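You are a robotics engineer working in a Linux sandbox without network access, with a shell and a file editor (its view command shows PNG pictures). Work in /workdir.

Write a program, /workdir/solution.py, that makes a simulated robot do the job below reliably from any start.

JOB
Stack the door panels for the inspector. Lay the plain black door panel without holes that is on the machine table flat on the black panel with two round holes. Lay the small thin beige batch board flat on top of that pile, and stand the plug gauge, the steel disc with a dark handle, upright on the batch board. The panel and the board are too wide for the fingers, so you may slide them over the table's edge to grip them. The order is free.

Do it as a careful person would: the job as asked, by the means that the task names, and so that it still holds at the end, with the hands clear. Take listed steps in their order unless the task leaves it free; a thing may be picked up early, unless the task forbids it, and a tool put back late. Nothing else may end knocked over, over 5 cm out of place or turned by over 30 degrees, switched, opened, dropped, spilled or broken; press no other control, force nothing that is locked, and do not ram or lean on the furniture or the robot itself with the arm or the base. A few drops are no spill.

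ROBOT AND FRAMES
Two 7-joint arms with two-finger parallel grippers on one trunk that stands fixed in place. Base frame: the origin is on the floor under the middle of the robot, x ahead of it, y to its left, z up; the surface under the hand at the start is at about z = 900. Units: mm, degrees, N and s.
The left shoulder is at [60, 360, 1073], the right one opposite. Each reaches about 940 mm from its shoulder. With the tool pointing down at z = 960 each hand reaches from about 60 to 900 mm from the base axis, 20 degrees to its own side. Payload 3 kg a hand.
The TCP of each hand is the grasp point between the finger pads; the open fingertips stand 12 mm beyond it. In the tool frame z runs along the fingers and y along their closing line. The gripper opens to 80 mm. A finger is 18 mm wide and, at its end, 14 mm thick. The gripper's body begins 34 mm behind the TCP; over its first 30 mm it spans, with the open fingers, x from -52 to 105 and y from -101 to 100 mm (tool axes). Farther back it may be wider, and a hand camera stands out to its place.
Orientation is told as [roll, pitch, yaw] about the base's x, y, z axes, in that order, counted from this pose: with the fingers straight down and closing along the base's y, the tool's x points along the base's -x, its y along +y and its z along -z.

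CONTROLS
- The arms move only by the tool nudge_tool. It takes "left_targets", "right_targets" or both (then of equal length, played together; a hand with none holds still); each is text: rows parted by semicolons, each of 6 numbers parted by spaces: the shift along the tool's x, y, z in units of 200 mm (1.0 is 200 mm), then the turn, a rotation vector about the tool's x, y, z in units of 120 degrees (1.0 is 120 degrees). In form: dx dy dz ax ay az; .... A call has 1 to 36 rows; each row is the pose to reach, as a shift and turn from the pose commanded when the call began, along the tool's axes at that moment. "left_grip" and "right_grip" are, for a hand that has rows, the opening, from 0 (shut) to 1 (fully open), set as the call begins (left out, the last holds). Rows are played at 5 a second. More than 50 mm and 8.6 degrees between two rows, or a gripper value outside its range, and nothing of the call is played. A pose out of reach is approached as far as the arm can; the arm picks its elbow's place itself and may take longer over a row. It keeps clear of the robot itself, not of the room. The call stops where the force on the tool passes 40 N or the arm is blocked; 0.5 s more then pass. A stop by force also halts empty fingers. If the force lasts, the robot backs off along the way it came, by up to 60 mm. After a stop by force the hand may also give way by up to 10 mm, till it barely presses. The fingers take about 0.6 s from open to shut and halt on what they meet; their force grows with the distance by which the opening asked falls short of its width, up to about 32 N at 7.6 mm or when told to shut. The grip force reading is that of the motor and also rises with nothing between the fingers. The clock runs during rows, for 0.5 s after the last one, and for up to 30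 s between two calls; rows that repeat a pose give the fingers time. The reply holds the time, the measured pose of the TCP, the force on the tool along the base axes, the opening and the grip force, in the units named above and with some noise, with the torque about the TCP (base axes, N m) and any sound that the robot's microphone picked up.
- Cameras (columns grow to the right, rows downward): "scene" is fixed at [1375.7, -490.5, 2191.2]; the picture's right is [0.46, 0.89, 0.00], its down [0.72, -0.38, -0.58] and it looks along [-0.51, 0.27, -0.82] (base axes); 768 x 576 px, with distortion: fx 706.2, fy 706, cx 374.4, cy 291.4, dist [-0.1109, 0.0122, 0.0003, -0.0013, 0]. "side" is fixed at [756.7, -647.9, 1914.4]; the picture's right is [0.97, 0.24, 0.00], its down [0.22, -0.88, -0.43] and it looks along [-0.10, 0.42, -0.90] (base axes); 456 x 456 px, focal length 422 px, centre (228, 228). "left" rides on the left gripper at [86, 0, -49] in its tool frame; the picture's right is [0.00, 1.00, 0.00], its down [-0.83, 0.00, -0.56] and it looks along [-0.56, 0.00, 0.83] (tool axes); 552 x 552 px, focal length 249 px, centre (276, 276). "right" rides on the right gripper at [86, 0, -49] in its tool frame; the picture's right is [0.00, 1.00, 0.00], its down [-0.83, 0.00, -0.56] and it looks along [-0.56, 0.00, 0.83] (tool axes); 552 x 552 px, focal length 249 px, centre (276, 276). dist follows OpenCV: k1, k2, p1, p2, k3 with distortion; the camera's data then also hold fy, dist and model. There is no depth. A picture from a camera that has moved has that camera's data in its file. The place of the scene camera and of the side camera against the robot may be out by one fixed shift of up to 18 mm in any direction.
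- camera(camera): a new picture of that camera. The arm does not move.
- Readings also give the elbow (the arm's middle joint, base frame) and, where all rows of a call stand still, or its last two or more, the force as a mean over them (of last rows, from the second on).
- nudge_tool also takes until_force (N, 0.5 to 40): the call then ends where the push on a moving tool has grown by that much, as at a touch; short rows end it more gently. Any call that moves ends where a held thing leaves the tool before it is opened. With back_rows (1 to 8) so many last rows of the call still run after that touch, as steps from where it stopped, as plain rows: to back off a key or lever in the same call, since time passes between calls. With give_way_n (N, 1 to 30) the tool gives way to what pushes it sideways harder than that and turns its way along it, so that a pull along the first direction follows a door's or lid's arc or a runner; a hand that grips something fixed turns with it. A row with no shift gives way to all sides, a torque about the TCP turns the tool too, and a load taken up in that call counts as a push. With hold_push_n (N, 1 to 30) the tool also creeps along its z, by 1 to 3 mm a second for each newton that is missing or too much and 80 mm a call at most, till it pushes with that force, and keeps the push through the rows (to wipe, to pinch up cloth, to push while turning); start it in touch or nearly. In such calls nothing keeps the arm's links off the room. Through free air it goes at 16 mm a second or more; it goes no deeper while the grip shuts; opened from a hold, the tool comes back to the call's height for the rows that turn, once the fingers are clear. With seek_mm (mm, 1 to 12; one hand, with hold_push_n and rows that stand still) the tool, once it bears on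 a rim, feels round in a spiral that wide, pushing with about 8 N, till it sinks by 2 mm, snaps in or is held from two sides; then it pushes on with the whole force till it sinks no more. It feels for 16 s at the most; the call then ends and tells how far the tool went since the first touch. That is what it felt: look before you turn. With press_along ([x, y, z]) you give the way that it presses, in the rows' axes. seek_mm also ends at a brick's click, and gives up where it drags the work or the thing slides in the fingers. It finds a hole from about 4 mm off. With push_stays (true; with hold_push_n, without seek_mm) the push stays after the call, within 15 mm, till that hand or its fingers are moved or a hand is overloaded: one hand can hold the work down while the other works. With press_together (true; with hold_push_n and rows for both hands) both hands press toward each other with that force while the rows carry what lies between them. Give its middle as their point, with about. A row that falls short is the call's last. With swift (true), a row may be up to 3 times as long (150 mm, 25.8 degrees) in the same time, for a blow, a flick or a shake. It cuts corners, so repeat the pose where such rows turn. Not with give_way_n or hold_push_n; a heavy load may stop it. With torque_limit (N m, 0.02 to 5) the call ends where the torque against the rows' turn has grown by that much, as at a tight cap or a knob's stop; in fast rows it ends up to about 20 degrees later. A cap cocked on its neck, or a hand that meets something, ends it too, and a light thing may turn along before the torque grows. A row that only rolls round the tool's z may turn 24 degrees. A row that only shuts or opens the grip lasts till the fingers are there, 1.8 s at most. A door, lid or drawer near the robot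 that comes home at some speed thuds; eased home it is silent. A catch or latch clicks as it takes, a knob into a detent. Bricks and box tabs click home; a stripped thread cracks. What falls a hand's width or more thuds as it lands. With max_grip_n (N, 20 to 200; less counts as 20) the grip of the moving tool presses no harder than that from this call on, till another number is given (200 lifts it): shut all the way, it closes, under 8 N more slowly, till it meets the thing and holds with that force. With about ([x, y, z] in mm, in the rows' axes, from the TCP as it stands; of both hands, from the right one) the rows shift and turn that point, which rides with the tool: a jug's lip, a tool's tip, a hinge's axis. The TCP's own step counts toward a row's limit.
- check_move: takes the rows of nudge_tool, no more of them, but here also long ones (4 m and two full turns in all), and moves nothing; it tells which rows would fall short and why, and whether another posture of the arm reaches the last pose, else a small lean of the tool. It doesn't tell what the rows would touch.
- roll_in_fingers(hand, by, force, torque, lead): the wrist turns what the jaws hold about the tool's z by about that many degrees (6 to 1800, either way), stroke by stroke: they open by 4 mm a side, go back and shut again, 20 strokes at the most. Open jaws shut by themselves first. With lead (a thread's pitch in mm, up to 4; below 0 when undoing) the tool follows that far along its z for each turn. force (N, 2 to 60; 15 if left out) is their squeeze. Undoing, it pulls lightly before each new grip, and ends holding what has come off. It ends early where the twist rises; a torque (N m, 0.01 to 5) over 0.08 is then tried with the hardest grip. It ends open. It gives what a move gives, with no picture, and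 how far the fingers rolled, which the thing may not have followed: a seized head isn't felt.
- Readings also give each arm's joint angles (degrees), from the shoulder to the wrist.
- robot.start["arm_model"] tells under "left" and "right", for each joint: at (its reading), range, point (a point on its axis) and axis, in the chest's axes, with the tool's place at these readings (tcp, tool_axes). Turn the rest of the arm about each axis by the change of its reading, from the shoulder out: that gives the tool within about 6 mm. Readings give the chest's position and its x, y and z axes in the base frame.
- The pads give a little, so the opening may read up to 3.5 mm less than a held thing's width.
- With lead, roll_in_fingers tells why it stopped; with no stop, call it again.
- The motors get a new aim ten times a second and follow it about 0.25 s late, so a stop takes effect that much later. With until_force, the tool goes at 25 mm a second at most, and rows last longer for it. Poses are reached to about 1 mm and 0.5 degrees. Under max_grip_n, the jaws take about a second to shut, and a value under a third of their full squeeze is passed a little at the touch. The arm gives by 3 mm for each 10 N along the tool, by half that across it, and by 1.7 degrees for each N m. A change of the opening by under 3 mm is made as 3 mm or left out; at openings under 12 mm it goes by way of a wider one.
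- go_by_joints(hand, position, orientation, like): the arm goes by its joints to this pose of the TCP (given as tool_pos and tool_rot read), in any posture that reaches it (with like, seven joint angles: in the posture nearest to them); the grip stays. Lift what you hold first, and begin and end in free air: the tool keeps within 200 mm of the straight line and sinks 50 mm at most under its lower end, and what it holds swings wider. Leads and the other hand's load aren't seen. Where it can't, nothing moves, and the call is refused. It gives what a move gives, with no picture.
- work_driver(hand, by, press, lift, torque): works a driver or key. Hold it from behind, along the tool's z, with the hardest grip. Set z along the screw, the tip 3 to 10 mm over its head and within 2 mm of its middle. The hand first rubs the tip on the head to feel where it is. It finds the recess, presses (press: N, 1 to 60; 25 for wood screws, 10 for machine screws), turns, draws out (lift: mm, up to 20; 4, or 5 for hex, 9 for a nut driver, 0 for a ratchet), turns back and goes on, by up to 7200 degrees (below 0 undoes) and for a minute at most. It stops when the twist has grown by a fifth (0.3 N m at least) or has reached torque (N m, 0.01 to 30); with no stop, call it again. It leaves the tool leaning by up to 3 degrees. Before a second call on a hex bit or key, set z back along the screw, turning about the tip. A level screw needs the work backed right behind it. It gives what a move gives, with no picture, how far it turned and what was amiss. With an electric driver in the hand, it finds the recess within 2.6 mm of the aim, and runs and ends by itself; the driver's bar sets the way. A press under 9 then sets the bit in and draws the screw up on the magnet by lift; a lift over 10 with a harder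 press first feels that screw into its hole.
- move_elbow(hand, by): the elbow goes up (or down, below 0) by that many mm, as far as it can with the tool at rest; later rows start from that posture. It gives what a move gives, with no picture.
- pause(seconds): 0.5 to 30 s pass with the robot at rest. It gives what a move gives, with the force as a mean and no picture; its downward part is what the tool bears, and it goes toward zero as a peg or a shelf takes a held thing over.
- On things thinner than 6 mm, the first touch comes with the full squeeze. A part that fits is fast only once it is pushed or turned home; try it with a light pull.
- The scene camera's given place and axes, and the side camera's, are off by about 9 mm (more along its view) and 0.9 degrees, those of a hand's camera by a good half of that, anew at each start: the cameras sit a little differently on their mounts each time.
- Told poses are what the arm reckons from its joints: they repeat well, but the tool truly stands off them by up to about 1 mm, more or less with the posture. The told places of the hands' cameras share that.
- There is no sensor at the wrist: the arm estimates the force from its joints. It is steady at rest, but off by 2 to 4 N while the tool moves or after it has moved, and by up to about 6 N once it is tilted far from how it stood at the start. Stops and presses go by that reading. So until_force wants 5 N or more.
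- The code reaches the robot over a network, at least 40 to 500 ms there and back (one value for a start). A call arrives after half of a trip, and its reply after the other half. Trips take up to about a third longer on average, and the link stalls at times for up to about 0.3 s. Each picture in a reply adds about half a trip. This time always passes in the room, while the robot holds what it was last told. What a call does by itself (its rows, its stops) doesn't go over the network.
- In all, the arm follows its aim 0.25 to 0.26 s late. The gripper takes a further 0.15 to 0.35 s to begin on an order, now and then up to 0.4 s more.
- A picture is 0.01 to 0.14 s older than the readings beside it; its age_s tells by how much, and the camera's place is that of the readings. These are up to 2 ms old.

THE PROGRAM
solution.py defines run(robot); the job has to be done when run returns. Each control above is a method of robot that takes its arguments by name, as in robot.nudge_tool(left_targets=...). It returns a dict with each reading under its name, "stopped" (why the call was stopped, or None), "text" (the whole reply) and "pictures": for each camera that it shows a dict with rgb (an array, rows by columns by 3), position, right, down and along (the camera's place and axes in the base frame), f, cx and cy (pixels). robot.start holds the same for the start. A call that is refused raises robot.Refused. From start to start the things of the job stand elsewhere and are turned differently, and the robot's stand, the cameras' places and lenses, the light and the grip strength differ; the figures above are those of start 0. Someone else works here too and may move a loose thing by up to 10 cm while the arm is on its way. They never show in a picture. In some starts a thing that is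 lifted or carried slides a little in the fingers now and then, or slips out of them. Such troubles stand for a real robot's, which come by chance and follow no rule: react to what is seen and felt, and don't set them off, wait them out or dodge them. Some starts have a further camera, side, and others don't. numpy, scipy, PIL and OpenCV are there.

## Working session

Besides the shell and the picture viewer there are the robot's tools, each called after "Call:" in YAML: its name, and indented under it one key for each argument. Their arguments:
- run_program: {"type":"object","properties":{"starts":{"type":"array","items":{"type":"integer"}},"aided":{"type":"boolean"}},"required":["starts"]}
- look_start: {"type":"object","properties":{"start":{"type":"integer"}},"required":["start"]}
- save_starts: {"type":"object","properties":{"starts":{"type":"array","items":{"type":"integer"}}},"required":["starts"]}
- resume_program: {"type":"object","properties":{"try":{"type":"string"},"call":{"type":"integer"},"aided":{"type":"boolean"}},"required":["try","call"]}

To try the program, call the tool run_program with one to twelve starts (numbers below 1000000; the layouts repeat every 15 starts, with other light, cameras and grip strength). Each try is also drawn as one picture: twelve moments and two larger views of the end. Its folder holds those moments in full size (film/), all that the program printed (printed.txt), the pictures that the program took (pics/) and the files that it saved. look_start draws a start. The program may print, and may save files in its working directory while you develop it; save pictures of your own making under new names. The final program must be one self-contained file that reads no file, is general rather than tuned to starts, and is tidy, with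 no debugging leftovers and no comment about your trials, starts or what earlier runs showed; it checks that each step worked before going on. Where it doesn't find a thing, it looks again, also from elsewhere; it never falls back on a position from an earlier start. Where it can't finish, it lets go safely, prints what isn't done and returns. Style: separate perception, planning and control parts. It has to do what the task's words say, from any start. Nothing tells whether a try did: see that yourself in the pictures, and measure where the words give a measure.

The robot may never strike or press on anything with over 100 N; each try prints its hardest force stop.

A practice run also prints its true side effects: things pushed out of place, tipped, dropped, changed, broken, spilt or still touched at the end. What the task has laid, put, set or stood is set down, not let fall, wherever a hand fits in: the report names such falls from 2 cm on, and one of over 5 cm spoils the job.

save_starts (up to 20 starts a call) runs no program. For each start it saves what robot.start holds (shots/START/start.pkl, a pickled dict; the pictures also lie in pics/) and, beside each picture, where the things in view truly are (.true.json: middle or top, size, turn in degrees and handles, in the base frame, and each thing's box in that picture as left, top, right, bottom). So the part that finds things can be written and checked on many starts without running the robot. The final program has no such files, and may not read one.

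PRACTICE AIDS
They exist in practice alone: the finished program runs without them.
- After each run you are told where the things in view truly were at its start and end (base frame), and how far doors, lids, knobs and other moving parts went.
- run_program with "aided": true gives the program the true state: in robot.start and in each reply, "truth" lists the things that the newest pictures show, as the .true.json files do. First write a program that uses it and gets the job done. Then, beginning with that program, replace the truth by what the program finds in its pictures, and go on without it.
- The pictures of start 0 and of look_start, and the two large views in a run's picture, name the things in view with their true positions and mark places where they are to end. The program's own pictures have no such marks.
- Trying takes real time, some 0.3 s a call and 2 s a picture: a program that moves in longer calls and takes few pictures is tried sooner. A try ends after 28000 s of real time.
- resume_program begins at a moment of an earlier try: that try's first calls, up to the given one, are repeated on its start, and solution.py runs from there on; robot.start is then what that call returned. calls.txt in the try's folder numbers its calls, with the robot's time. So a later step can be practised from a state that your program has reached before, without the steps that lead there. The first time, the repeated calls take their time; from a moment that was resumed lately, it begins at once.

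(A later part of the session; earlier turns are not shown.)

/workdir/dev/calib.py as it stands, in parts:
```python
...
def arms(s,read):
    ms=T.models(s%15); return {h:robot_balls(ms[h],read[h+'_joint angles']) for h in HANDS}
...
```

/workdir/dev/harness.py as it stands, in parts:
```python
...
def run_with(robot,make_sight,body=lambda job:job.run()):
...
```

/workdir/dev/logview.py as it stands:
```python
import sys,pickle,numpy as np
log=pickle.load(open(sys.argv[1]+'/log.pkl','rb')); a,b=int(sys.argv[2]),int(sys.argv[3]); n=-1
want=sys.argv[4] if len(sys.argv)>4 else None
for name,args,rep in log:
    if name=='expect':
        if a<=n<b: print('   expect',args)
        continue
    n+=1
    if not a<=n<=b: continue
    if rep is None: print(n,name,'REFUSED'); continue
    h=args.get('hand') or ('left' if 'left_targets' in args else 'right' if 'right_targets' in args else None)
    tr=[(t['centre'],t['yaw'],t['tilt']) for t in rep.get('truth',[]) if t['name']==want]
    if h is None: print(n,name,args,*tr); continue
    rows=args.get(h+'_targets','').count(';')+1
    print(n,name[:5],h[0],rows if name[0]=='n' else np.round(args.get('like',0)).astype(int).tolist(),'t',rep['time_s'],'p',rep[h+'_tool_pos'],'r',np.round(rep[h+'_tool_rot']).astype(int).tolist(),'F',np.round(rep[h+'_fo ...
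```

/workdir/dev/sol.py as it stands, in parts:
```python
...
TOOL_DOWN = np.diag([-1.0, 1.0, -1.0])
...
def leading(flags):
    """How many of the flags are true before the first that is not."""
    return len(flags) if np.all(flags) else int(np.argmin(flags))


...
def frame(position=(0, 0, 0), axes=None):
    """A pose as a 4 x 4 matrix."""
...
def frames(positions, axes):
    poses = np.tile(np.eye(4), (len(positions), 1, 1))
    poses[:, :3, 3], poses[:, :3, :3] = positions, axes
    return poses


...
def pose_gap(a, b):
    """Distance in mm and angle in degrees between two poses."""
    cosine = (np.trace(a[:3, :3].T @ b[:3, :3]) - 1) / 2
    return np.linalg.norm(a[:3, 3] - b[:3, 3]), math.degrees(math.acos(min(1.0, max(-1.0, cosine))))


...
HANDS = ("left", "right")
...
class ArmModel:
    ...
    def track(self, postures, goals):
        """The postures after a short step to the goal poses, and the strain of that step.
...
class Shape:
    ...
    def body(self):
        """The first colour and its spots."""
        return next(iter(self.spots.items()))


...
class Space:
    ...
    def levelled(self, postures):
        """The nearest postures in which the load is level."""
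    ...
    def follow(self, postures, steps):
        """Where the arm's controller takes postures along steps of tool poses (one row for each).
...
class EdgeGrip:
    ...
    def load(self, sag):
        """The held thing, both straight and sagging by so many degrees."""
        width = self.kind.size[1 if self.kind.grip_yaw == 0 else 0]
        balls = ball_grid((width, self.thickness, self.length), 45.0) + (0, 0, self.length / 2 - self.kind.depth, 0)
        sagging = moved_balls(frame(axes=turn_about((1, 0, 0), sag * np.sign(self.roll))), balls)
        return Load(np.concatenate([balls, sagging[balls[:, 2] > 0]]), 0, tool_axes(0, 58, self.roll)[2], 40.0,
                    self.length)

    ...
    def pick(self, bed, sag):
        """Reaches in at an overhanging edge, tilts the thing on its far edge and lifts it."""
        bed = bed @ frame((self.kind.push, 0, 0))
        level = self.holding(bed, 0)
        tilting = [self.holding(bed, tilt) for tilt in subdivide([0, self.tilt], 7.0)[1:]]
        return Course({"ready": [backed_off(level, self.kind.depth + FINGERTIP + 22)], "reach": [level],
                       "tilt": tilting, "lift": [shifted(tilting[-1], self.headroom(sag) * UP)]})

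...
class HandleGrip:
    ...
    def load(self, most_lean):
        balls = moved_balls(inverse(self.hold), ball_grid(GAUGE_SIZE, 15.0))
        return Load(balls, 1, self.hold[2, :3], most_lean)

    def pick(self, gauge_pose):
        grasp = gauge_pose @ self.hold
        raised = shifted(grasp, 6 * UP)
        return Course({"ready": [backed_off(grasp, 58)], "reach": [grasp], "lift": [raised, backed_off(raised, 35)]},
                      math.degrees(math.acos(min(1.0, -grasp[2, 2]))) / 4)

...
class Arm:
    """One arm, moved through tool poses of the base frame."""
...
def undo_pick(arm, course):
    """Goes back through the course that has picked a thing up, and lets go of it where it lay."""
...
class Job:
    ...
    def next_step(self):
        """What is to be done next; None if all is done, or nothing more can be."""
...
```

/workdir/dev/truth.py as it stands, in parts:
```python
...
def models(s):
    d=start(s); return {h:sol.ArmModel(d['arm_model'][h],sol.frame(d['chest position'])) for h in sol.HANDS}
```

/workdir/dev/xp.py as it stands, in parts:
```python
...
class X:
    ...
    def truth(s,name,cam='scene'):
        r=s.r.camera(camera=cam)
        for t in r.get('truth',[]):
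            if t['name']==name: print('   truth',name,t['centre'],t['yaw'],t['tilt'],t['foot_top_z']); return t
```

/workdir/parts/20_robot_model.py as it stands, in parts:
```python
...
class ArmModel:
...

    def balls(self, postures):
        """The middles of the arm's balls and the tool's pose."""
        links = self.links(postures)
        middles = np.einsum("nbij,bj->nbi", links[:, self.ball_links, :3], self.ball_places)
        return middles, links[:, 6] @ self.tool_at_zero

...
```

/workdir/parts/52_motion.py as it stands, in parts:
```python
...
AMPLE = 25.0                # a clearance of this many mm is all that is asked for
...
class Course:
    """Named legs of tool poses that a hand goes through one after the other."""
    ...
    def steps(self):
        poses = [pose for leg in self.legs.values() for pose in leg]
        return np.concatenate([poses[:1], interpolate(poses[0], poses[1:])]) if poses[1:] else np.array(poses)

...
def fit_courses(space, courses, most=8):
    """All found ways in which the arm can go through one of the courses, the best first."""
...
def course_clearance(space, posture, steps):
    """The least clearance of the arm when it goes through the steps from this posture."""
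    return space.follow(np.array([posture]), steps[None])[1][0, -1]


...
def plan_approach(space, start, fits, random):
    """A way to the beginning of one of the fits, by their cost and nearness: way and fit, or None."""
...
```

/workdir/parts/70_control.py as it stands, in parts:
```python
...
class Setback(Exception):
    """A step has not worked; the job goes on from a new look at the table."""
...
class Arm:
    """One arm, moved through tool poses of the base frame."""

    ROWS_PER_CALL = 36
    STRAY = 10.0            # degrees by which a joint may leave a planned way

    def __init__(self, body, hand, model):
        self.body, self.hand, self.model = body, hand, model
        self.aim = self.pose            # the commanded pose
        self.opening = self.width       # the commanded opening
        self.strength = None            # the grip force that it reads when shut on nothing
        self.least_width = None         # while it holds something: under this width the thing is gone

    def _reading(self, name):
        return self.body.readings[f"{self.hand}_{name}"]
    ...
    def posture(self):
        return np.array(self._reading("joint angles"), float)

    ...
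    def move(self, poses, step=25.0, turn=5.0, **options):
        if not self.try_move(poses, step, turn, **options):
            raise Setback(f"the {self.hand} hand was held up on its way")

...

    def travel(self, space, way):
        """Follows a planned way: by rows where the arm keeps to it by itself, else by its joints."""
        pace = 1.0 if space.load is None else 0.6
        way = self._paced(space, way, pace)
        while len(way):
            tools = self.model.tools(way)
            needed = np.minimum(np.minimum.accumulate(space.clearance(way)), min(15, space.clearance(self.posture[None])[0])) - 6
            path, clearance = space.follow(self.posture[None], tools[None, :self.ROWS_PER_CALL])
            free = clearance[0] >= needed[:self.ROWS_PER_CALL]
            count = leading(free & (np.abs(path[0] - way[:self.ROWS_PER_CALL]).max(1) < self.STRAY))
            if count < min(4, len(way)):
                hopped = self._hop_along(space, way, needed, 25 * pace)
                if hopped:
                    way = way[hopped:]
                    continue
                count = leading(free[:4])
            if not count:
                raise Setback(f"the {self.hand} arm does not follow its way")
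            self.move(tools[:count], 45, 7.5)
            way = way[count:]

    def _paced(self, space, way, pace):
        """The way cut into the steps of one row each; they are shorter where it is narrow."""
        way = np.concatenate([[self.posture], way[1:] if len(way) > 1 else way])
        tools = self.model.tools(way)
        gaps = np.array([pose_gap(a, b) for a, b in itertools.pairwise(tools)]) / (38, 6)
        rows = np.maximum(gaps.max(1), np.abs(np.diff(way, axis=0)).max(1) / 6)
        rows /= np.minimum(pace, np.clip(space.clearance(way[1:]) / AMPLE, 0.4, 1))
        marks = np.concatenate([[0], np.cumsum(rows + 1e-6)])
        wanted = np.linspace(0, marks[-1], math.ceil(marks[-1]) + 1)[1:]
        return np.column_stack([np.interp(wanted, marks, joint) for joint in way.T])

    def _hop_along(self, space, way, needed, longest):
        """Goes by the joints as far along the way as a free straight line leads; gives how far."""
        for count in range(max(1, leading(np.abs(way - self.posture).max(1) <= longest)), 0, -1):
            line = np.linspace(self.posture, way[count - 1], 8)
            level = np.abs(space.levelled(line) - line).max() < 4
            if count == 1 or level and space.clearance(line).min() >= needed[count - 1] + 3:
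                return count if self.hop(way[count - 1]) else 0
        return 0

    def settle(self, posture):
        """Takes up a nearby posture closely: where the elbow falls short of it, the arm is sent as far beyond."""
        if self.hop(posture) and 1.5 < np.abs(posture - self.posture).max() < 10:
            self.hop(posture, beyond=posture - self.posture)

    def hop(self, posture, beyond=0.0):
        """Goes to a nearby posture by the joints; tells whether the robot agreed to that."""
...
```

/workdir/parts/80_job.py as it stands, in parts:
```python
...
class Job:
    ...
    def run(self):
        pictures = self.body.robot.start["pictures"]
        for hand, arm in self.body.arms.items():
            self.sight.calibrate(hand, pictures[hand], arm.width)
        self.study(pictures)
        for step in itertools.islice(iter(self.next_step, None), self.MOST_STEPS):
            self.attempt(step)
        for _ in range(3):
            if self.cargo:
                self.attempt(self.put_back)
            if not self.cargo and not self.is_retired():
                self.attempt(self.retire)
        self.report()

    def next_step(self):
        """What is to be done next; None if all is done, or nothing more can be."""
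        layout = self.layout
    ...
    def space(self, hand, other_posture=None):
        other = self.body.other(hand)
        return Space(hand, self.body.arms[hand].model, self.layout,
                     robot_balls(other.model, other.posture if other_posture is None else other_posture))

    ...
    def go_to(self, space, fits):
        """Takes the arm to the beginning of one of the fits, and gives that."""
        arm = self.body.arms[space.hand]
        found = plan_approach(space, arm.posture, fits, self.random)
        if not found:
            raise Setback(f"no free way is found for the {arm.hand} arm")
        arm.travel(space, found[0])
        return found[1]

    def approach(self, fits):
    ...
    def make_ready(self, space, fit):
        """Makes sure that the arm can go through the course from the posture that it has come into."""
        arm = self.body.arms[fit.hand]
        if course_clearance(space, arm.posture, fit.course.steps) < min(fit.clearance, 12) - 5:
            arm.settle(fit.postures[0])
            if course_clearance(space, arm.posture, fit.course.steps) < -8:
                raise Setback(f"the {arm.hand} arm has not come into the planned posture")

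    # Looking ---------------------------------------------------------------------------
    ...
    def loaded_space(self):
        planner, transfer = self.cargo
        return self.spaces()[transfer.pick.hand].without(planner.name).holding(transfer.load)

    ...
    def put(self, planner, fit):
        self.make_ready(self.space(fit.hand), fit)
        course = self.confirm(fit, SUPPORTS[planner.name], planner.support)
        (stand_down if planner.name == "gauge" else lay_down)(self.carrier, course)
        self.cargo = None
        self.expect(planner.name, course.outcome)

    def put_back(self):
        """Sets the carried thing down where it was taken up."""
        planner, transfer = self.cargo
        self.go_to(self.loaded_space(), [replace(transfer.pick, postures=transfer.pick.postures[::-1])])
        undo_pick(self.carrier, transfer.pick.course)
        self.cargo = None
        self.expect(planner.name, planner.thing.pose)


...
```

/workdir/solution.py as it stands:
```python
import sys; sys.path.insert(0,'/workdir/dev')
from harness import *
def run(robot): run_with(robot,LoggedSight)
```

```bash
cd /workdir/dev; export OMP_NUM_THREADS=1 OPENBLAS_NUM_THREADS=1; cat > predict.py <<'E'
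"""predict.py runs...: where the model's prediction of the posture after a nudge was off"""
import sys,pickle,numpy as np,truth
from sol import *
def pose(rep,h): return frame(rep[h+'_tool_pos'],Rotation.from_euler('xyz',rep[h+'_tool_rot'],degrees=True).as_matrix()@TOOL_DOWN)
def calls(run):
    log=[e for e in pickle.load(open(run+'/log.pkl','rb')) if e[0]!='expect']
    last={}
    for n,(name,args,rep) in enumerate(log):
        if rep is None: continue
        for h in HANDS:
            if name=='nudge_tool' and h+'_targets' in args and h in last and not rep['stopped'] and not any('out of reach' in k for k in rep):
                rows=np.array([r.split() for r in args[h+'_targets'].split(';')],float)
                rel=frames(rows[:,:3]*200,Rotation.from_rotvec(rows[:,3:]*120,degrees=True).as_matrix())
                yield n,h,np.array(last[h][h+'_joint angles'],float),pose(last[h],h)@rel,np.array(rep[h+'_joint angles'],float),rep
            if h+'_joint angles' in rep: last[h]=rep
if __name__=='__main__':
    data=[]
    for run in sys.argv[1:]:
        M=truth.models(int(run.split('start')[1])%15)
        for n,h,q,tools,q1,rep in calls(run):
            p=[q]
            for t in tools: p.append(M[h].track(p[-1][None],t[None])[0][0])
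            p=np.array(p); move=np.abs(np.diff(p,axis=0)).sum(0).max()
            if move>5: data.append((run[-12:],n,h,q,tools,q1,p))
    pickle.dump(data,open('../out/predict.pkl','wb'))
    err=np.array([np.abs(d[6][-1]-d[5]).max() for d in data]); q2=np.array([np.abs(d[6][:,1]).min() for d in data])
    print(len(data),'err percentiles',np.round(np.percentile(err,[50,90,95,99]),1))
    for lo,hi in ((0,3),(3,6),(6,10),(10,15),(15,25),(25,200)):
        k=(q2>=lo)&(q2<hi); print('min|q2|',lo,hi,k.sum(),'>5:',(err[k]>5).sum(),'>10:',(err[k]>10).sum(),'>20:',(err[k]>20).sum())
    for d,e,m in zip(data,err,q2):
        if e>15: print(d[0],d[1],d[2][0],len(d[4]),'from',d[3].round().astype(int),'pred',d[6][-1].round().astype(int),'real',d[5].round().astype(int),'minq2 %.0f'%m)
E
python3 predict.py ../runs/029_* ../runs/032_* ../runs/033_* | tr -s ' ' | cut -c1-190
```

```text
2539 err percentiles [0.6 1.6 2.4 5.6]
min|q2| 0 3 202 >5: 7 >10: 2 >20: 1
min|q2| 3 6 64 >5: 1 >10: 1 >20: 0
min|q2| 6 10 93 >5: 3 >10: 1 >20: 0
min|q2| 10 15 143 >5: 0 >10: 0 >20: 0
min|q2| 15 25 390 >5: 6 >10: 2 >20: 0
min|q2| 25 200 1647 >5: 17 >10: 3 >20: 0
032_start203 118 r 6 from [-117 4 95 124 3 107 14] pred [-126 -14 92 127 23 98 25] real [-108 3 77 128 12 93 37] minq2 3
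033_start211 111 r 32 from [124 3 -95 134 -45 66 18] pred [ 140 38 -138 142 -15 74 17] real [ 70 -41 -48 136 -53 108 54] minq2 3
```

```bash
cd /workdir; grep -n -B6 -A6 "not come into" runs/033_start314/notes.txt | cut -c1-160; grep -c "not come into" runs/03[23]*/notes.txt | grep -v ":0"; grep -n "course_clearance\|\.travel(" parts/*.py dev/*.py | grep -v "dev/sol.py"
```

```text
4-strength [34.9, 21.6]
5-STEP look_for ('plain',) 50.5
6-   [26] see L: plain* [476, 318, 909, 156] err -0,-1,0 -0.1
7-STEP look_for ('gauge',) 63.5
8-   [33] see L: gauge* [601, 7, 938, 0] err -1,-1,0 0.0
9-STEP fetch_flat ('plain',) 72.4
10:Setback: the right arm has not come into the planned posture.
11-STEP fetch_flat ('plain',) 113.1
12-  stroke right pinches 19 steps; cost 90 cl 25 from thing [100.  88.  19.]
13-  slid 0.4 [0.5 0.2 0. ] 49.4 [2.3, 2.7, 1.6]
14-STEP look_for ('plain',) 159.6
15-   [65] see R: plain* [398, 53, 909, 91] err -1,-1,0 -0.4
16-STEP fetch_flat ('plain',) 162.6
runs/032_start201/notes.txt:1
runs/033_start314/notes.txt:1
parts/52_motion.py:87:def course_clearance(space, posture, steps):
parts/80_job.py:149:        arm.travel(space, found[0])
parts/80_job.py:164:        if course_clearance(space, arm.posture, fit.course.steps) < min(fit.clearance, 12) - 5:
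parts/80_job.py:166:            if course_clearance(space, arm.posture, fit.course.steps) < -8:
parts/80_job.py:292:        arm.travel(self.loaded_space(), transfer.way)
```

```bash
cd /workdir/dev; python3 logview.py ../runs/033_start314 34 56 2>&1 | cut -c1-200 | sed 's/ F .* q / q /'; grep -n -B3 -A3 "not come into" ../runs/032_start201/notes.txt | cut -c1-120
```

```text
34 nudge l 17 t 89.4 p [376.3, 151.3, 1197.7] r [3, 20, -81] q [-46, -64, 54, 123, 27, 101, -87] 
35 nudge l 13 t 92.9 p [317.9, 364.9, 1323.9] r [17, 6, -11] q [-68, -68, 31, 121, 16, 110, -56] 
36 go_by l [-71, -57, 20, 127, 7, 100, -34] t 94.6 p [266.2, 523.9, 1308.7] r [12, -1, 24] q [-67, -56, 18, 127, 5, 99, -31] 
37 nudge l 13 t 98.1 p [5.2, 667.3, 1196.5] r [0, 0, 100] q [-100, -45, 0, 140, 0, 85, 0] 
38 nudge r 8 t 101.0 p [240.7, -743.0, 1180.4] r [0, 0, -52] q [-75, -25, 9, 128, 3, 77, -16] 
39 go_by r [-52, -18, 7, 125, -1, 76, -22] t 102.9 p [375.2, -681.5, 1159.8] r [-2, 3, -23] q [-50, -18, 5, 125, -2, 76, -22] 
40 nudge r 16 t 107.1 p [576.1, -238.7, 1068.0] r [5, 11, 72] q [-16, 4, 32, 113, -9, 74, -52] 
41 nudge r 20 t 111.9 p [349.2, 279.5, 952.3] r [0, 0, 156] q [28, 46, 50, 86, -37, 66, -71] 
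42 go_by r [28, 45, 50, 86, -36, 65, -71] t 113.1 p [348.9, 278.6, 951.5] r [0, 0, 156] q [28, 46, 50, 86, -37, 66, -71] 
43 camera {'camera': 'scene'}
44 camera {'camera': 'side'}
45 go_by r [21, 55, 64, 85, -50, 72, -65] t 126.0 p [349.7, 278.6, 951.9] r [0, 0, 156] q [22, 53, 62, 85, -48, 71, -66] 
46 camera {'camera': 'scene'}
47 camera {'camera': 'right'}
48 camera {'camera': 'side'}
   expect plain
49 nudge r 4 t 129.9 p [349.0, 279.1, 932.8] r [0, 0, 156] q [22, 54, 61, 86, -49, 70, -66] 
50 nudge r 10 t 132.8 p [349.5, 279.1, 926.9] r [0, 0, 156] q [22, 54, 60, 86, -50, 68, -65] 
51 nudge r 3 t 134.3 p [349.8, 279.1, 927.9] r [0, 0, 156] q [22, 54, 60, 86, -49, 69, -66] 
52 nudge r 5 t 136.6 p [349.7, 279.2, 928.0] r [0, 0, 156] q [22, 54, 60, 86, -49, 69, -66] 
53 nudge r 5 t 138.9 p [349.7, 279.1, 928.0] r [0, 0, 156] q [22, 54, 60, 86, -49, 69, -66] 
54 nudge r 10 t 142.6 p [325.2, 281.2, 927.5] r [0, 0, 140] q [24, 52, 58, 88, -47, 67, -48] 
55 nudge r 10 t 145.4 p [312.1, 282.5, 928.2] r [0, 0, 124] q [25, 50, 58, 90, -45, 66, -31] 
56 nudge r 10 t 148.3 p [310.7, 281.4, 928.2] r [0, 0, 107] q [27, 48, 55, 90, -42, 64, -16] 
11-   [54] see L: plain* [446, 246, 909, 103] err 0,1,0 -0.0
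12-STEP fetch_flat ('plain',) 115.8
13-  transfer right {'roll': 90, 'tilt': 50} 33 41 0.0
14:Setback: the right arm has not come into the planned posture.
15-STEP fetch_flat ('plain',) 150.1
16-  stroke left leans 5 steps; cost 71 cl 45 from thing [35. 31. 36.]
17-  slid 0.0 [1.2 1.3 5.9] 78.3 [1.6, 6.8, 16.4]
```

```bash
cd /workdir/dev; python3 - <<'E'
import pickle,glob,numpy as np
for run in sorted(glob.glob('../runs/0[23]*')):
    try: log=[e for e in pickle.load(open(run+'/log.pkl','rb')) if e[0]!='expect']
    except Exception: continue
    if run[8:11]<'029': continue
    last={}; out=[]
    for n,(name,args,rep) in enumerate(log):
        if name=='go_by_joints' and last:
            h=args['hand']; d=np.abs(np.array(args['like'])-last[h+'_joint angles']).max()
            if rep is None: out.append('%d:R%.0f'%(n,d))
            elif d>27: out.append('%d:far%.0f'%(n,d))
            elif np.abs(np.array(args['like'])-rep[h+'_joint angles']).max()>10: out.append('%d:off%.0f'%(n,np.abs(np.array(args['like'])-rep[h+'_joint angles']).max()))
        if rep: last.update(rep)
    if out: print(run[8:],*out)
E
```

```text
029_start103 39:off14 61:off24 62:off18 83:off13 149:off10 191:off16 192:off20 193:off23
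029_start106 26:off12 71:off15 72:off18
029_start107 10:off16 30:off13 118:off15 119:off16 207:off13 380:off19 381:off20 382:off21 383:off24 384:off24 385:off24 386:off24 387:off24 388:off24 389:off24 390:off25 391:off25 392:off25 393:off25 394:off24 395:off23 396:off22 397:off21
029_start108 2:off14 3:off19 4:off20 5:off22
029_start109 4:off16 108:off12 109:off17
029_start114 20:off14 222:off16
031_start117 59:off15
032_start201 76:off15
032_start203 2:off14 3:off19 4:off20 5:off22 6:off24 7:far28 119:far29
032_start206 188:off17 233:off13
032_start208 153:off16 175:off11
032_start210 192:off12
032_start211 4:off16 33:off12 34:off16 90:off16 152:off17 284:off14 285:off15 502:off25 503:far28 504:far33 505:off26 506:far30 507:off18 508:off12 515:off20
032_start212 25:off32 26:far31 27:off15
033_start211 4:off16 33:off12 34:off15 84:off16 112:R84 114:R81 116:R76 118:R74 120:R69 122:R68 124:R65 126:R58 128:R52 130:R50 132:R49 134:R48
033_start300 159:off13
033_start302 7:off15 8:off18 9:off20 10:off22 168:off11
033_start303 179:off22 183:off24 184:far29
033_start304 89:off12 90:off16
033_start305 144:off12
033_start307 3:off12 59:off15 217:off19 218:off25 219:far28 220:far30
033_start308 59:off18 60:off21 61:off23 62:off25 63:far29 64:far32
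```

```bash
cd /workdir/dev; python3 logview.py ../runs/033_start308 57 67 2>&1 | cut -c1-200 | sed 's/ F .* q / q /;s/ t [0-9.]* p/ p/'; echo; python3 logview.py ../runs/033_start307 215 223 2>&1 | cut -c1-200 | sed 's/ F .* q / q /;s/ t [0-9.]* p/ p/'; echo; python3 logview.py ../runs/032_start212 23 29 2>&1 | cut -c1-200 | sed 's/ F .* q / q /;s/ t [0-9.]* p/ p/'
```

```text
57 go_by r [-40, -8, -15, 116, -17, 94, -39] p [256.1, -758.5, 1142.1] r [2, 26, -13] q [-40, -8, -15, 116, -18, 94, -39] 
58 nudge r 4 p [318.4, -717.9, 1113.7] r [9, 32, 12] q [-34, -5, -10, 117, -21, 94, -50] 
59 go_by r [-9, -2, -22, 119, -26, 95, -60] p [371.9, -666.4, 1089.0] r [19, 37, 40] q [-28, -2, -4, 119, -26, 95, -60] 
60 go_by r [-6, -1, -23, 119, -28, 96, -62] p [383.9, -652.8, 1083.5] r [22, 38, 46] q [-26, -1, -3, 119, -27, 96, -62] 
61 go_by r [-2, 0, -24, 119, -29, 96, -65] p [395.3, -637.9, 1079.1] r [25, 38, 54] q [-25, 0, -1, 119, -28, 96, -66] 
62 go_by r [2, 0, -25, 120, -30, 96, -68] p [406.3, -622.1, 1073.2] r [28, 38, 61] q [-23, 0, 0, 120, -30, 96, -68] 
63 go_by r [6, 1, -26, 120, -31, 96, -71] p [416.4, -606.9, 1069.5] r [32, 38, 69] q [-21, 1, 2, 120, -31, 96, -70] 
64 go_by r [10, 2, -27, 120, -32, 97, -73] p [426.3, -591.7, 1065.1] r [35, 38, 76] q [6, 2, -22, 120, -32, 97, -73] 
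65 go_by r [30, 6, -32, 122, -38, 98, -87] p [464.5, -504.8, 1047.5] r [53, 34, 113] q [31, 6, -32, 122, -38, 98, -87] 
66 go_by r [56, 11, -38, 125, -45, 100, -104] p [487.4, -387.4, 1038.0] r [71, 23, 152] q [53, 11, -35, 125, -46, 100, -104] 
67 go_by r [73, 15, -42, 126, -50, 101, -116] p [486.1, -301.6, 1039.8] r [81, 13, 174] q [70, 14, -39, 126, -51, 101, -116] 

215 go_by r [-56, -23, 0, 114, 78, 104, 70] p [445.0, -544.8, 1430.8] r [55, 70, -75] q [-53, -24, -2, 114, 77, 103, 70] 
216 go_by r [-75, -41, 22, 111, 78, 103, 71] p [471.3, -407.1, 1467.2] r [43, 49, -86] q [-70, -39, 20, 111, 76, 100, 72] 
217 go_by r [-92, -56, 42, 109, 79, 103, 71] p [554.1, -321.2, 1383.6] r [30, 30, -98] q [-72, -43, 40, 110, 64, 87, 76] 
218 go_by r [-95, -59, 46, 108, 79, 102, 72] p [574.8, -313.9, 1352.4] r [26, 26, -100] q [-70, -40, 44, 110, 59, 81, 78] 
219 go_by r [-98, -62, 50, 107, 79, 102, 72] p [593.8, -312.4, 1319.7] r [24, 23, -102] q [-71, -38, 49, 110, 54, 77, 80] 
220 go_by r [-101, -65, 53, 107, 79, 102, 72] p [611.2, -314.8, 1285.7] r [21, 20, -105] q [-94, -56, 56, 108, 70, 93, 74] 
221 go_by r [-117, -79, 71, 105, 80, 101, 73] p [665.9, -382.7, 1079.5] r [5, 4, -117] q [-115, -75, 74, 105, 76, 98, 74] 
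222 nudge r 2 p [663.6, -417.8, 1013.4] r [0, 0, -120] q [-120, -78, 79, 104, 76, 97, 74] 
223 camera {'camera': 'scene'}

23 nudge r 4 p [-15.8, -794.7, 1273.5] r [0, 0, -100] q [-94, -20, -5, 110, -2, 90, 2] 
24 nudge l 12 p [176.9, 549.3, 1314.6] r [-4, -13, 121] q [-115, -73, 21, 130, 21, 106, 23] 
25 go_by l [-123, -76, 36, 125, 36, 109, 0] p [299.0, 568.2, 1273.4] r [5, -11, 91] q [-91, -57, 31, 128, 17, 95, 24] 
26 go_by l [-122, -76, 38, 125, 37, 109, -4] p [311.4, 567.2, 1265.1] r [6, -10, 85] q [-100, -61, 36, 127, 24, 98, 12] 
27 go_by l [-121, -76, 41, 125, 38, 109, -13] p [335.3, 564.3, 1246.5] r [9, -7, 73] q [-106, -64, 41, 126, 29, 100, -1] 
28 go_by l [-119, -75, 47, 125, 39, 108, -26] p [362.6, 556.2, 1217.6] r [12, -1, 56] q [-114, -71, 47, 125, 36, 105, -22] 
29 nudge l 4 p [370.5, 561.8, 1195.1] r [16, 8, 35] q [-110, -66, 52, 126, 30, 100, -39] 
```

```bash
cd /workdir/dev; export OMP_NUM_THREADS=1; python3 - <<'E'
import pickle,glob,numpy as np,truth
def bulge(m,a,b):
    f,mid,l=m.tools(np.linspace(a,b,3))[:,:3,3]; return np.linalg.norm(mid-(f+l)/2)
for run in sorted(glob.glob('../runs/0[23]*')):
    if run[8:11]<'029': continue
    try: log=[e for e in pickle.load(open(run+'/log.pkl','rb')) if e[0]!='expect']
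    except Exception: continue
    M=truth.models(int(run.split('start')[1])%15); last={}; out=[]
    for n,(name,args,rep) in enumerate(log):
        if name=='go_by_joints' and last:
            h=args['hand']; b=bulge(M[h],np.array(args['like']),np.array((rep or last)[h+'_joint angles']))
            if b>6: out.append('%d:%.0f'%(n,b))
        if rep: last.update(rep)
    if out: print(run[8:],*out)
E
```

```text
029_start103 61:9
032_start211 502:10 503:13 504:8 505:11 506:7 515:9
032_start212 25:13 26:7
033_start211 112:146 114:127 116:111 118:97 120:83 122:72 124:60 126:52 128:47 130:43 132:40 134:39
033_start303 179:7 183:10
033_start307 218:11 219:16
```

```bash
cd /workdir; python3 - <<'E'
def sub(f,a,b):
    t=open(f).read(); assert t.count(a)==1,(f,a,t.count(a)); open(f,'w').write(t.replace(a,b))
f='parts/70_control.py'
t=open(f).read()
a=t.index('    def travel(self'); b=t.index('    def settle(self')
t=t[:a]+'''    def travel(self, space, way):
        """Follows a planned way; tells whether it has come to the end without straying from the way's postures."""
        pace = 1.0 if space.load is None else 0.6
        reached, way = way[0], self._paced(space, way, pace)
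        while self.model.bulge(self.posture, reached) < self.MOST_BULGE:
            if not len(way):
                return True
            count = self._advance(space, way, pace)
            if not count:
                break
            reached, way = way[count - 1], way[count:]
        return False

    def _paced(self, space, way, pace):
        """The way cut into the steps of one row each; they are shorter where it is narrow."""
        way = np.concatenate([way[:1], way])
        tools = self.model.tools(way)
        gaps = np.array([pose_gap(a, b) for a, b in itertools.pairwise(tools)]) / (38, 6)
        rows = np.maximum(gaps.max(1), np.abs(np.diff(way, axis=0)).max(1) / 6)
        rows /= np.minimum(pace, np.clip(space.clearance(way[1:]) / AMPLE, 0.4, 1))
        marks = np.concatenate([[0], np.cumsum(rows + 1e-6)])
        wanted = np.linspace(0, marks[-1], math.ceil(marks[-1]) + 1)[1:]
        return np.column_stack([np.interp(wanted, marks, joint) for joint in way.T])

    def _advance(self, space, way, pace):
        """Goes some steps along a way, by rows where the arm keeps to it by itself, else by its joints; gives how many."""
        way = way[:self.ROWS_PER_CALL]
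        tools = self.model.tools(way)
        needed = np.minimum(np.minimum.accumulate(space.clearance(way)), min(15, space.clearance(self.posture[None])[0])) - 6
        (path,), (clearance,) = space.follow(self.posture[None], tools[None])
        free = clearance >= needed
        count = leading(free & (np.abs(path - way).max(1) < self.STRAY))
        if count < min(4, len(way)):
            if hopped := self._hop_along(space, way, needed, 25 * pace):
                return hopped
            count = leading(free[:4])
        if count:
            self.move(tools[:count], 45, 7.5)
        return count

    def _hop_along(self, space, way, needed, longest):
        """Goes by the joints as far along the way as a free straight line leads; gives how far."""
        for count in range(max(1, leading(np.abs(way - self.posture).max(1) <= longest)), 0, -1):
            line = np.linspace(self.posture, way[count - 1], 8)
            spare = space.clearance(line).min() - needed[count - 1]
            if spare >= 3 and np.abs(space.levelled(line) - line).max() < 4 or count == 1 and spare >= -3:
                return count if self.hop(way[count - 1]) else 0
        return 0

'''+t[b:]
open(f,'w').write(t)
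sub(f,'''    STRAY = 10.0            # degrees by which a joint may leave a planned way
''','''    STRAY = 10.0            # degrees by which a joint may leave a planned way
    MOST_BULGE = 22.0       # mm by which the hand may swing out while the arm comes back to a planned posture
''')
sub('parts/20_robot_model.py','''    def balls(self, postures):''','''    def bulge(self, posture, other):
        """How far the tool leaves its straight line when the joints go straight from one posture to another."""
        first, middle, last = self.tools(np.linspace(posture, other, 3))[:, :3, 3]
        return np.linalg.norm(middle - (first + last) / 2)

    def balls(self, postures):''')
f='parts/80_job.py'
sub(f,'''        found = plan_approach(space, arm.posture, fits, self.random)
        if not found:
            raise Setback(f"no free way is found for the {arm.hand} arm")
        arm.travel(space, found[0])
        return found[1]
''','''        for _ in range(3):
            found = plan_approach(space, arm.posture, fits, self.random)
            if not found:
                raise Setback(f"no free way is found for the {arm.hand} arm")
            if arm.travel(space, found[0]):
                return found[1]
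            print("  strayed")  # DEV
        raise Setback(f"the {arm.hand} arm does not keep to its way")
''')
sub(f,'''        arm = self.body.arms[fit.hand]
        if course_clearance(space, arm.posture, fit.course.steps) < min(fit.clearance, 12) - 5:
            arm.settle(fit.postures[0])
            if course_clearance(space, arm.posture, fit.course.steps) < -8:
''','''        arm = self.body.arms[fit.hand]
        end, clearance = course_outcome(space, arm.posture, fit.course)
        if clearance < min(fit.clearance, 12) - 5 or arm.model.bulge(end, fit.postures[-1]) > arm.MOST_BULGE / 2:
            arm.settle(fit.postures[0])
            if course_outcome(space, arm.posture, fit.course)[1] < -8:
''')
sub(f,'''        arm.travel(self.loaded_space(), transfer.way)
        self.put(planner, transfer.put)
''','''        if arm.travel(self.loaded_space(), transfer.way):
            self.put(planner, transfer.put)
''')
sub(f,'''        self.go_to(self.loaded_space(), [replace(transfer.pick, postures=transfer.pick.postures[::-1])])
        undo_pick(self.carrier, transfer.pick.course)
''','''        space, course = self.loaded_space(), transfer.pick.course
        self.go_to(space, fit_courses(space, [Course({"back": list(course.steps[::-1])})]))
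        undo_pick(self.carrier, course)
''')
sub('parts/52_motion.py','''def course_clearance(space, posture, steps):
    """The least clearance of the arm when it goes through the steps from this posture."""
    return space.follow(np.array([posture]), steps[None])[1][0, -1]
''','''def course_outcome(space, posture, course):
    """The posture in which the arm ends a course that it begins in this one, and its least clearance on the way."""
    path, clearance = space.follow(np.array([posture]), course.steps[None])
    return path[0, -1], clearance[0, -1]
''')
E
python3 build.py lib; cat dev/resumed.py; sed -n 1,80p dev/harness.py
```

```text
"""solution.py for resume_program (aided): from resumed import make; run=make('029_start107')"""
import sys; sys.path.insert(0,'/workdir/dev')
from harness import *
def make(name,body=None):
    def run(robot):
        first=pickle.load(open('/workdir/runs/%s/log.pkl'%name,'rb'))[0][2]
        rep={**first,**robot.start}; pics={}
        for c in first['pictures']:
            r=robot.camera(camera=c); pics|=r['pictures']; rep.update(r)
        rep['pictures']=pics; rep['truth']=first['truth']; robot.start=rep
        def go(job):
            tap=job.body.robot; job.body.call('camera',camera='scene')
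            for n in ('plain','board','gauge'):
                t=tap.true[n]; b=tblock(t)
                if t['centre'][2]>912:
                    pose=T.layout(tap.number).resting_pose(n,np.array([*t['centre'][:2],t['yaw']]),True) if t['tilt']>45 and n=='gauge' else flat_frame(*t['centre'],t['yaw'])
                    job.sight.expect(n,pose)
            b=tap.true['bored']; job.sight.expect('bored',moved_to(T.layout(tap.number).bored.pose,np.array([*b['centre'][:2],place_of(T.layout(tap.number).bored.pose)[2]])))
            (body or Job.run)(job)
        run_with(robot,LoggedSight,go)
    return run
"""Development harness: logs calls, and can stand in the truth for perception."""
import sys,os,pickle,time,traceback
os.environ.setdefault('OMP_NUM_THREADS','1')
sys.path.insert(0,'/workdir/dev')
import numpy as np, sol, truth as T
from sol import *
NAMES={v:k for k,v in T.NAMES.items()}
def on_trolley(tap,t,rep):
    if t['name']!='door panel': return False
    if not hasattr(tap,'machine') or callable(tap.machine):
        c=[x['centre'] for x in rep['truth'] if x['name']=='bored door panel'][0]
        tap.number=int(np.argmin([np.linalg.norm(T.layout(k).bored.middle-c) for k in range(15)])); tap.machine=T.layout(tap.number).machine
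    return apply(inverse(tap.machine),t['centre'])[1]>650
class Tap:
    """Wraps the robot; keeps every reply (without pixels) and the latest truth."""
    def __init__(s,robot):
        s.r=robot; s.start=robot.start; s.Refused=robot.Refused; s.log=[]; s.true={}; s.fresh=set(); s.active=None; s.n=-1; s.note('start',{},robot.start)
    def note(s,name,args,rep):
        e={k:v for k,v in rep.items() if k not in('pictures','text')}
        e['pictures']={c:{k:v for k,v in p.items() if k!='rgb'} for c,p in rep.get('pictures',{}).items()}
        s.log.append((name,args,e)); s.n+=1
        e['truth']=[t for t in rep.get('truth',[]) if t['name'] in NAMES and not on_trolley(s,t,rep)]
        for t in e['truth']:
            old=s.true.get(NAMES.get(t['name']))
            if old and NAMES[t['name']]!=s.active and np.linalg.norm(np.subtract(old['centre'],t['centre']))>4: print('   [%d] MOVED %s'%(s.n,NAMES[t['name']]),old['centre'],'->',t['centre'],old['yaw'],t['yaw'],t['tilt'])
            if t['name'] in NAMES: s.true[NAMES[t['name']]]=t; s.fresh.add(NAMES[t['name']])
        if rep.get('stopped') and 'as much as was asked' not in str(rep['stopped']): print('   [%d] %s'%(s.n,rep['stopped'].split('(the readings')[0].replace('the force on the tool passed its limit','force')[:110]))
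        for k in rep:
            if 'out of reach' in k or 'sound' in k or 'heard' in k: print('   [%d] %s: %s'%(s.n,k,rep[k]))
    def __getattr__(s,name):
        def f(**a):
            try: rep=getattr(s.r,name)(**a)
            except s.Refused as e:
                print('   refused',name,str(e)[:150]); s.log.append((name,a,None)); s.n+=1; raise
            s.note(name,a,rep); return rep
        return f
def tblock(t):
    b=T.block(t)
    if t['name']=='plug gauge': return Block(b.pose,GAUGE_SIZE)
    return Block(b.pose,BOARD_SIZE if 'board' in t['name'] else PANEL_SIZE)
class LoggedSight(Sight):
    """The program's own perception; only prints how it compares with the truth, if that is there."""
    def __init__(s,tap): super().__init__(); s.tap=tap; s.last={}
    def expect(s,name,pose):
        s.tap.log.append(('expect',name,pose)); s.tap.active=name; super().expect(name,pose)
    def study(s,pictures,blocks,balls):
        t0=time.time(); super().study(pictures,blocks,balls); L=s.layout; out=[]
        for n in SIZES:
            b=getattr(L,n); t=s.tap.true.get(n)
            if n==s.held:
                if t: out.append('held %s %s tilt %s'%(n,t['centre'],t['tilt']))
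                continue
            if b is None: out.append(n+' ?'); continue
            flag='*' if s.is_sure(n) else '+' if s.is_seen(n) else '-'; key=(flag,s.belief.parts[n][0]); e=''
            if t: d=b.middle-t['centre']; y=0 if n=='gauge' else wrap(b.yaw-t['yaw'],180); big=np.abs(d).max()>5 or abs(y)>2; e=' err %.0f,%.0f,%.0f %.1f%s'%(*d,y,' !' if big and flag=='*' else '')
            if s.last.get(n)!=key or t and big and flag=='*': out.append('%s%s %s%s%s'%(n,flag,np.round([*b.middle,b.yaw]).astype(int).tolist(),'' if b.pose[2,2]>.9995 else ' tilt %.0f'%np.degrees(np.arccos(b.pose[2,2])),e))
            s.last[n]=key
        if out: print('   [%d] see %s:'%(s.tap.n,''.join(c[0].upper() for c in pictures if c in HANDS)),' | '.join(out))
        if s.tap.active and s.is_sure(s.tap.active): s.tap.active=None
def run_with(robot,make_sight,body=lambda job:job.run()):
    import contextlib
    tap=Tap(robot); t=time.time(); err=''
    with open('notes.txt','w',buffering=1) as f, contextlib.redirect_stdout(f):
        try: body(Job(Body(tap),make_sight(tap)))
        except Exception: err=traceback.format_exc(); print(err)
    pickle.dump(tap.log,open('log.pkl','wb'))
    txt=open('notes.txt').read()
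    print('END calls %d real %.0f steps %d setbacks %d %s'%(len(tap.log),time.time()-t,txt.count('STEP'),txt.count('Setback:'),err[-200:] or txt.splitlines()[-1]))
```

```bash
cd /workdir; cat > dev/forced.py <<'E'
"""Forces put_back on each first carry and deliver on each second one."""
import sys; sys.path.insert(0,'/workdir/dev')
from harness import *
def body(job):
    seen={}; travel=Arm.travel; next_step=job.next_step; state={'back':False}
    def cut(arm,space,way):
        if job.cargo and way is job.cargo[1].way:
            name=job.cargo[0].name; seen[name]=seen.get(name,0)+1
            if seen[name]==1: travel(arm,space,way[:len(way)//2]); state['back']=True; return False
            if seen[name]==2: return False
        return travel(arm,space,way)
    def step():
        if job.cargo and state['back']: state['back']=False; return job.put_back
        return next_step()
    Arm.travel=cut; job.next_step=step; job.run()
def run(robot): run_with(robot,LoggedSight,body)
E
printf "import sys; sys.path.insert(0,'/workdir/dev')\nfrom forced import run\n" > solution.py
```

```text
(no output)
```

Call:
run_program:
  starts: [211,317,321,327]
  aided: true

```text
start 211: the program ran to its end; ended at 922 s after 455 calls; force stops 5, the hardest at 40 N; side effects: none; picture: runs/034_start211/film.png
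truly, at the start (base frame, mm): door panel middle [714.0, -177.0, 909.0], turned 116.0 degrees; bored door panel middle [351.0, -622.0, 909.0], turned 14.0 degrees; batch board middle [4.0, -779.0, 903.0], turned 175.0 degrees; plug gauge middle [557.0, -447.0, 938.0], turned 28.0 degrees; second cup bit middle [675.0, -238.0, 1102.0], turned to 0.0 degrees (shut 0.0, open 360.0); first cup bit middle [847.0, -65.0, 1102.0], turned to 0.0 degrees (shut 0.0, open 360.0); second boring head middle [674.0, -237.0, 1290.0], slid to -0.0 (shut 0.0, open 192.0); first boring head middle [846.0, -64.0, 1290.0], slid to -0.0 (shut 0.0, open 192.0); second depth wheel middle [642.0, -205.0, 1398.0], turned to 180.0 degrees (shut 0.0, open 180.0); wood chip middle [936.0, 16.0, 902.0], turned -105.0 degrees
truly, at the end (base frame, mm): door panel middle [348.0, -621.0, 927.0], turned -168.0 degrees; bored door panel middle [351.0, -622.0, 909.0], turned 15.0 degrees; batch board middle [350.0, -625.0, 938.0], turned -147.0 degrees; plug gauge middle [349.0, -624.0, 979.0], turned -15.0 degrees
truly, parts that move: second cup bit turns from 0 (shut) to 360 (open) degrees: 0 at the start, 0 to 0 on the way, 0 at the end; first cup bit turns from 0 (shut) to 360 (open) degrees: 0 at the start, 0 to 0 on the way, 0 at the end; second boring head slides from 0 (shut) to 192 (open) mm: -0 at the start, -0 to -0 on the way, -0 at the end; first boring head slides from 0 (shut) to 192 (open) mm: -0 at the start, -0 to -0 on the way, -0 at the end; second depth wheel turns from 0 (shut) to 180 (open) degrees: 180 at the start, 180 to 180 on the way, 180 at the end; counter reset button slides from 0 (shut) to 5 (open) mm: -0 at the start, -0 to -0 on the way, -0 at the end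; emergency stop button slides from 0 (shut) to 12 (open) mm: 0 at the start, 0 to 0 on the way, 0 at the end; mains switch turns from 0 (shut) to 90 (open) degrees: 90 at the start, 90 to 90 on the way, 90 at the end
END calls 493 real 1023 steps 42 setbacks 4 Done: the pile is stacked and the hands are clear.

start 317: the program ran to its end; ended at 1090 s after 434 calls; force stops 0; side effects: none; picture: runs/034_start317/film.png
truly, at the start (base frame, mm): door panel middle [266.0, 658.0, 909.0], turned 57.0 degrees; bored door panel middle [562.0, 377.0, 909.0], turned 133.0 degrees; batch board middle [887.0, 117.0, 903.0], turned 89.0 degrees; plug gauge middle [774.0, 687.0, 938.0], turned -2.0 degrees; second cup bit middle [203.0, 710.0, 1102.0], turned to 0.0 degrees (shut 0.0, open 360.0); second boring head middle [202.0, 709.0, 1290.0], slid to -0.0 (shut 0.0, open 192.0)
truly, at the end (base frame, mm): door panel middle [560.0, 376.0, 927.0], turned 133.0 degrees; bored door panel middle [562.0, 377.0, 909.0], turned 133.0 degrees; batch board middle [561.0, 375.0, 939.0], turned 82.0 degrees; plug gauge middle [559.0, 373.0, 980.0], turned -161.0 degrees; first boring head middle [29.0, 882.0, 1290.0], slid to -0.0 (shut 0.0, open 192.0); first cup bit middle [30.0, 883.0, 1102.0], turned to 0.0 degrees (shut 0.0, open 360.0); second boring head middle [202.0, 709.0, 1290.0], slid to -0.0 (shut 0.0, open 192.0); second cup bit middle [203.0, 710.0, 1102.0], turned to 0.0 degrees (shut 0.0, open 360.0)
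truly, parts that move: second cup bit turns from 0 (shut) to 360 (open) degrees: 0 at the start, 0 to 0 on the way, 0 at the end; second boring head slides from 0 (shut) to 192 (open) mm: -0 at the start, -0 to -0 on the way, -0 at the end; first cup bit turns from 0 (shut) to 360 (open) degrees: 0 at the start, 0 to 0 on the way, 0 at the end; first boring head slides from 0 (shut) to 192 (open) mm: -0 at the start, -0 to -0 on the way, -0 at the end; bore button slides from 0 (shut) to 5 (open) mm: -0 at the start, -0 to -0 on the way, -0 at the end; first head switch turns from 0 (shut) to 90 (open) degrees: 90 at the start, 90 to 90 on the way, 90 at the end; motor stop button slides from 0 (shut) to 5 (open) mm: -0 at the start, -0 to -0 on the way, -0 at the end; second head switch turns from 0 (shut) to 90 (open) degrees: 90 at the start, 90 to 90 on the way, 90 at the end
END calls 467 real 1179 steps 38 setbacks 1 Done: the pile is stacked and the hands are clear.

start 321: the program ran to its end; ended at 764 s after 355 calls; force stops 0; side effects: none; picture: runs/034_start321/film.png
truly, at the start (base frame, mm): door panel middle [536.0, 514.0, 909.0], turned -154.0 degrees; bored door panel middle [601.0, -175.0, 909.0], turned 0.0 degrees; batch board middle [471.0, -496.0, 903.0], turned 25.0 degrees; plug gauge middle [771.0, 6.0, 938.0], turned 70.0 degrees
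truly, at the end (base frame, mm): door panel middle [600.0, -176.0, 927.0], turned -180.0 degrees; bored door panel middle [601.0, -176.0, 909.0], turned -1.0 degrees; batch board middle [601.0, -177.0, 939.0], turned 24.0 degrees; plug gauge middle [601.0, -177.0, 980.0], turned 51.0 degrees
truly, parts that move: second boring head slides from 0 (shut) to 192 (open) mm: -0 at the start, -0 to -0 on the way, -0 at the end; second cup bit turns from 0 (shut) to 360 (open) degrees: 0 at the start, 0 to 0 on the way, 0 at the end; second depth wheel turns from 0 (shut) to 180 (open) degrees: 180 at the start, 180 to 180 on the way, 180 at the end; first boring head slides from 0 (shut) to 192 (open) mm: -0 at the start, -0 to -0 on the way, -0 at the end; first cup bit turns from 0 (shut) to 360 (open) degrees: 0 at the start, 0 to 0 on the way, 0 at the end; hinge arm turns from 0 (shut) to 100 (open) degrees: -0 at the start, -0 to -0 on the way, -0 at the end; hinge arm turns from 0 (shut) to 100 (open) degrees: -0 at the start, -0 to -0 on the way, -0 at the end; hinge arm turns from 0 (shut) to 100 (open) degrees: -0 at the start, -0 to -0 on the way, -0 at the end
END calls 382 real 799 steps 30 setbacks 0 Done: the pile is stacked and the hands are clear.

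start 327: the program ran to its end; ended at 842 s after 368 calls; force stops 3, the hardest at 40 N; side effects: none; picture: runs/034_start327/film.png
truly, at the start (base frame, mm): door panel middle [478.0, 446.0, 909.0], turned -58.0 degrees; bored door panel middle [443.0, 24.0, 909.0], turned 95.0 degrees; batch board middle [401.0, -260.0, 903.0], turned -8.0 degrees; plug gauge middle [864.0, -26.0, 938.0], turned 11.0 degrees; second cup bit middle [496.0, 509.0, 1102.0], turned to 0.0 degrees (shut 0.0, open 360.0); second boring head middle [494.0, 509.0, 1290.0], slid to -0.0 (shut 0.0, open 192.0); second depth wheel middle [450.0, 509.0, 1398.0], turned to 180.0 degrees (shut 0.0, open 180.0); emergency stop button middle [883.0, -320.0, 1090.0], slid to 0.0 (shut 0.0, open 12.0); drill head switch middle [899.0, -245.0, 1085.0], turned to 0.0 degrees (shut 0.0, open 90.0); second head switch middle [899.0, -185.0, 1085.0], turned to 90.0 degrees (shut 0.0, open 90.0); mains switch middle [900.0, -315.0, 1175.0], turned to 90.0 degrees (shut 0.0, open 90.0); first head switch middle [899.0, -125.0, 1085.0], turned to 90.0 degrees (shut 0.0, open 90.0)
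truly, at the end (base frame, mm): door panel middle [436.0, 24.0, 927.0], turned 99.0 degrees; bored door panel middle [442.0, 24.0, 909.0], turned 94.0 degrees; batch board middle [438.0, 24.0, 936.0], turned 89.0 degrees; plug gauge middle [440.0, 24.0, 977.0], turned 150.0 degrees
truly, parts that move: second cup bit turns from 0 (shut) to 360 (open) degrees: 0 at the start, 0 to 0 on the way, 0 at the end; second boring head slides from 0 (shut) to 192 (open) mm: -0 at the start, -0 to -0 on the way, -0 at the end; second depth wheel turns from 0 (shut) to 180 (open) degrees: 180 at the start, 180 to 180 on the way, 180 at the end; emergency stop button slides from 0 (shut) to 12 (open) mm: 0 at the start, 0 to 0 on the way, 0 at the end; drill head switch turns from 0 (shut) to 90 (open) degrees: 0 at the start, 0 to 0 on the way, 0 at the end; second head switch turns from 0 (shut) to 90 (open) degrees: 90 at the start, 90 to 90 on the way, 90 at the end; mains switch turns from 0 (shut) to 90 (open) degrees: 90 at the start, 90 to 90 on the way, 90 at the end; first head switch turns from 0 (shut) to 90 (open) degrees: 90 at the start, 90 to 90 on the way, 90 at the end
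END calls 395 real 906 steps 29 setbacks 0 Done: the pile is stacked and the hands are clear.
```

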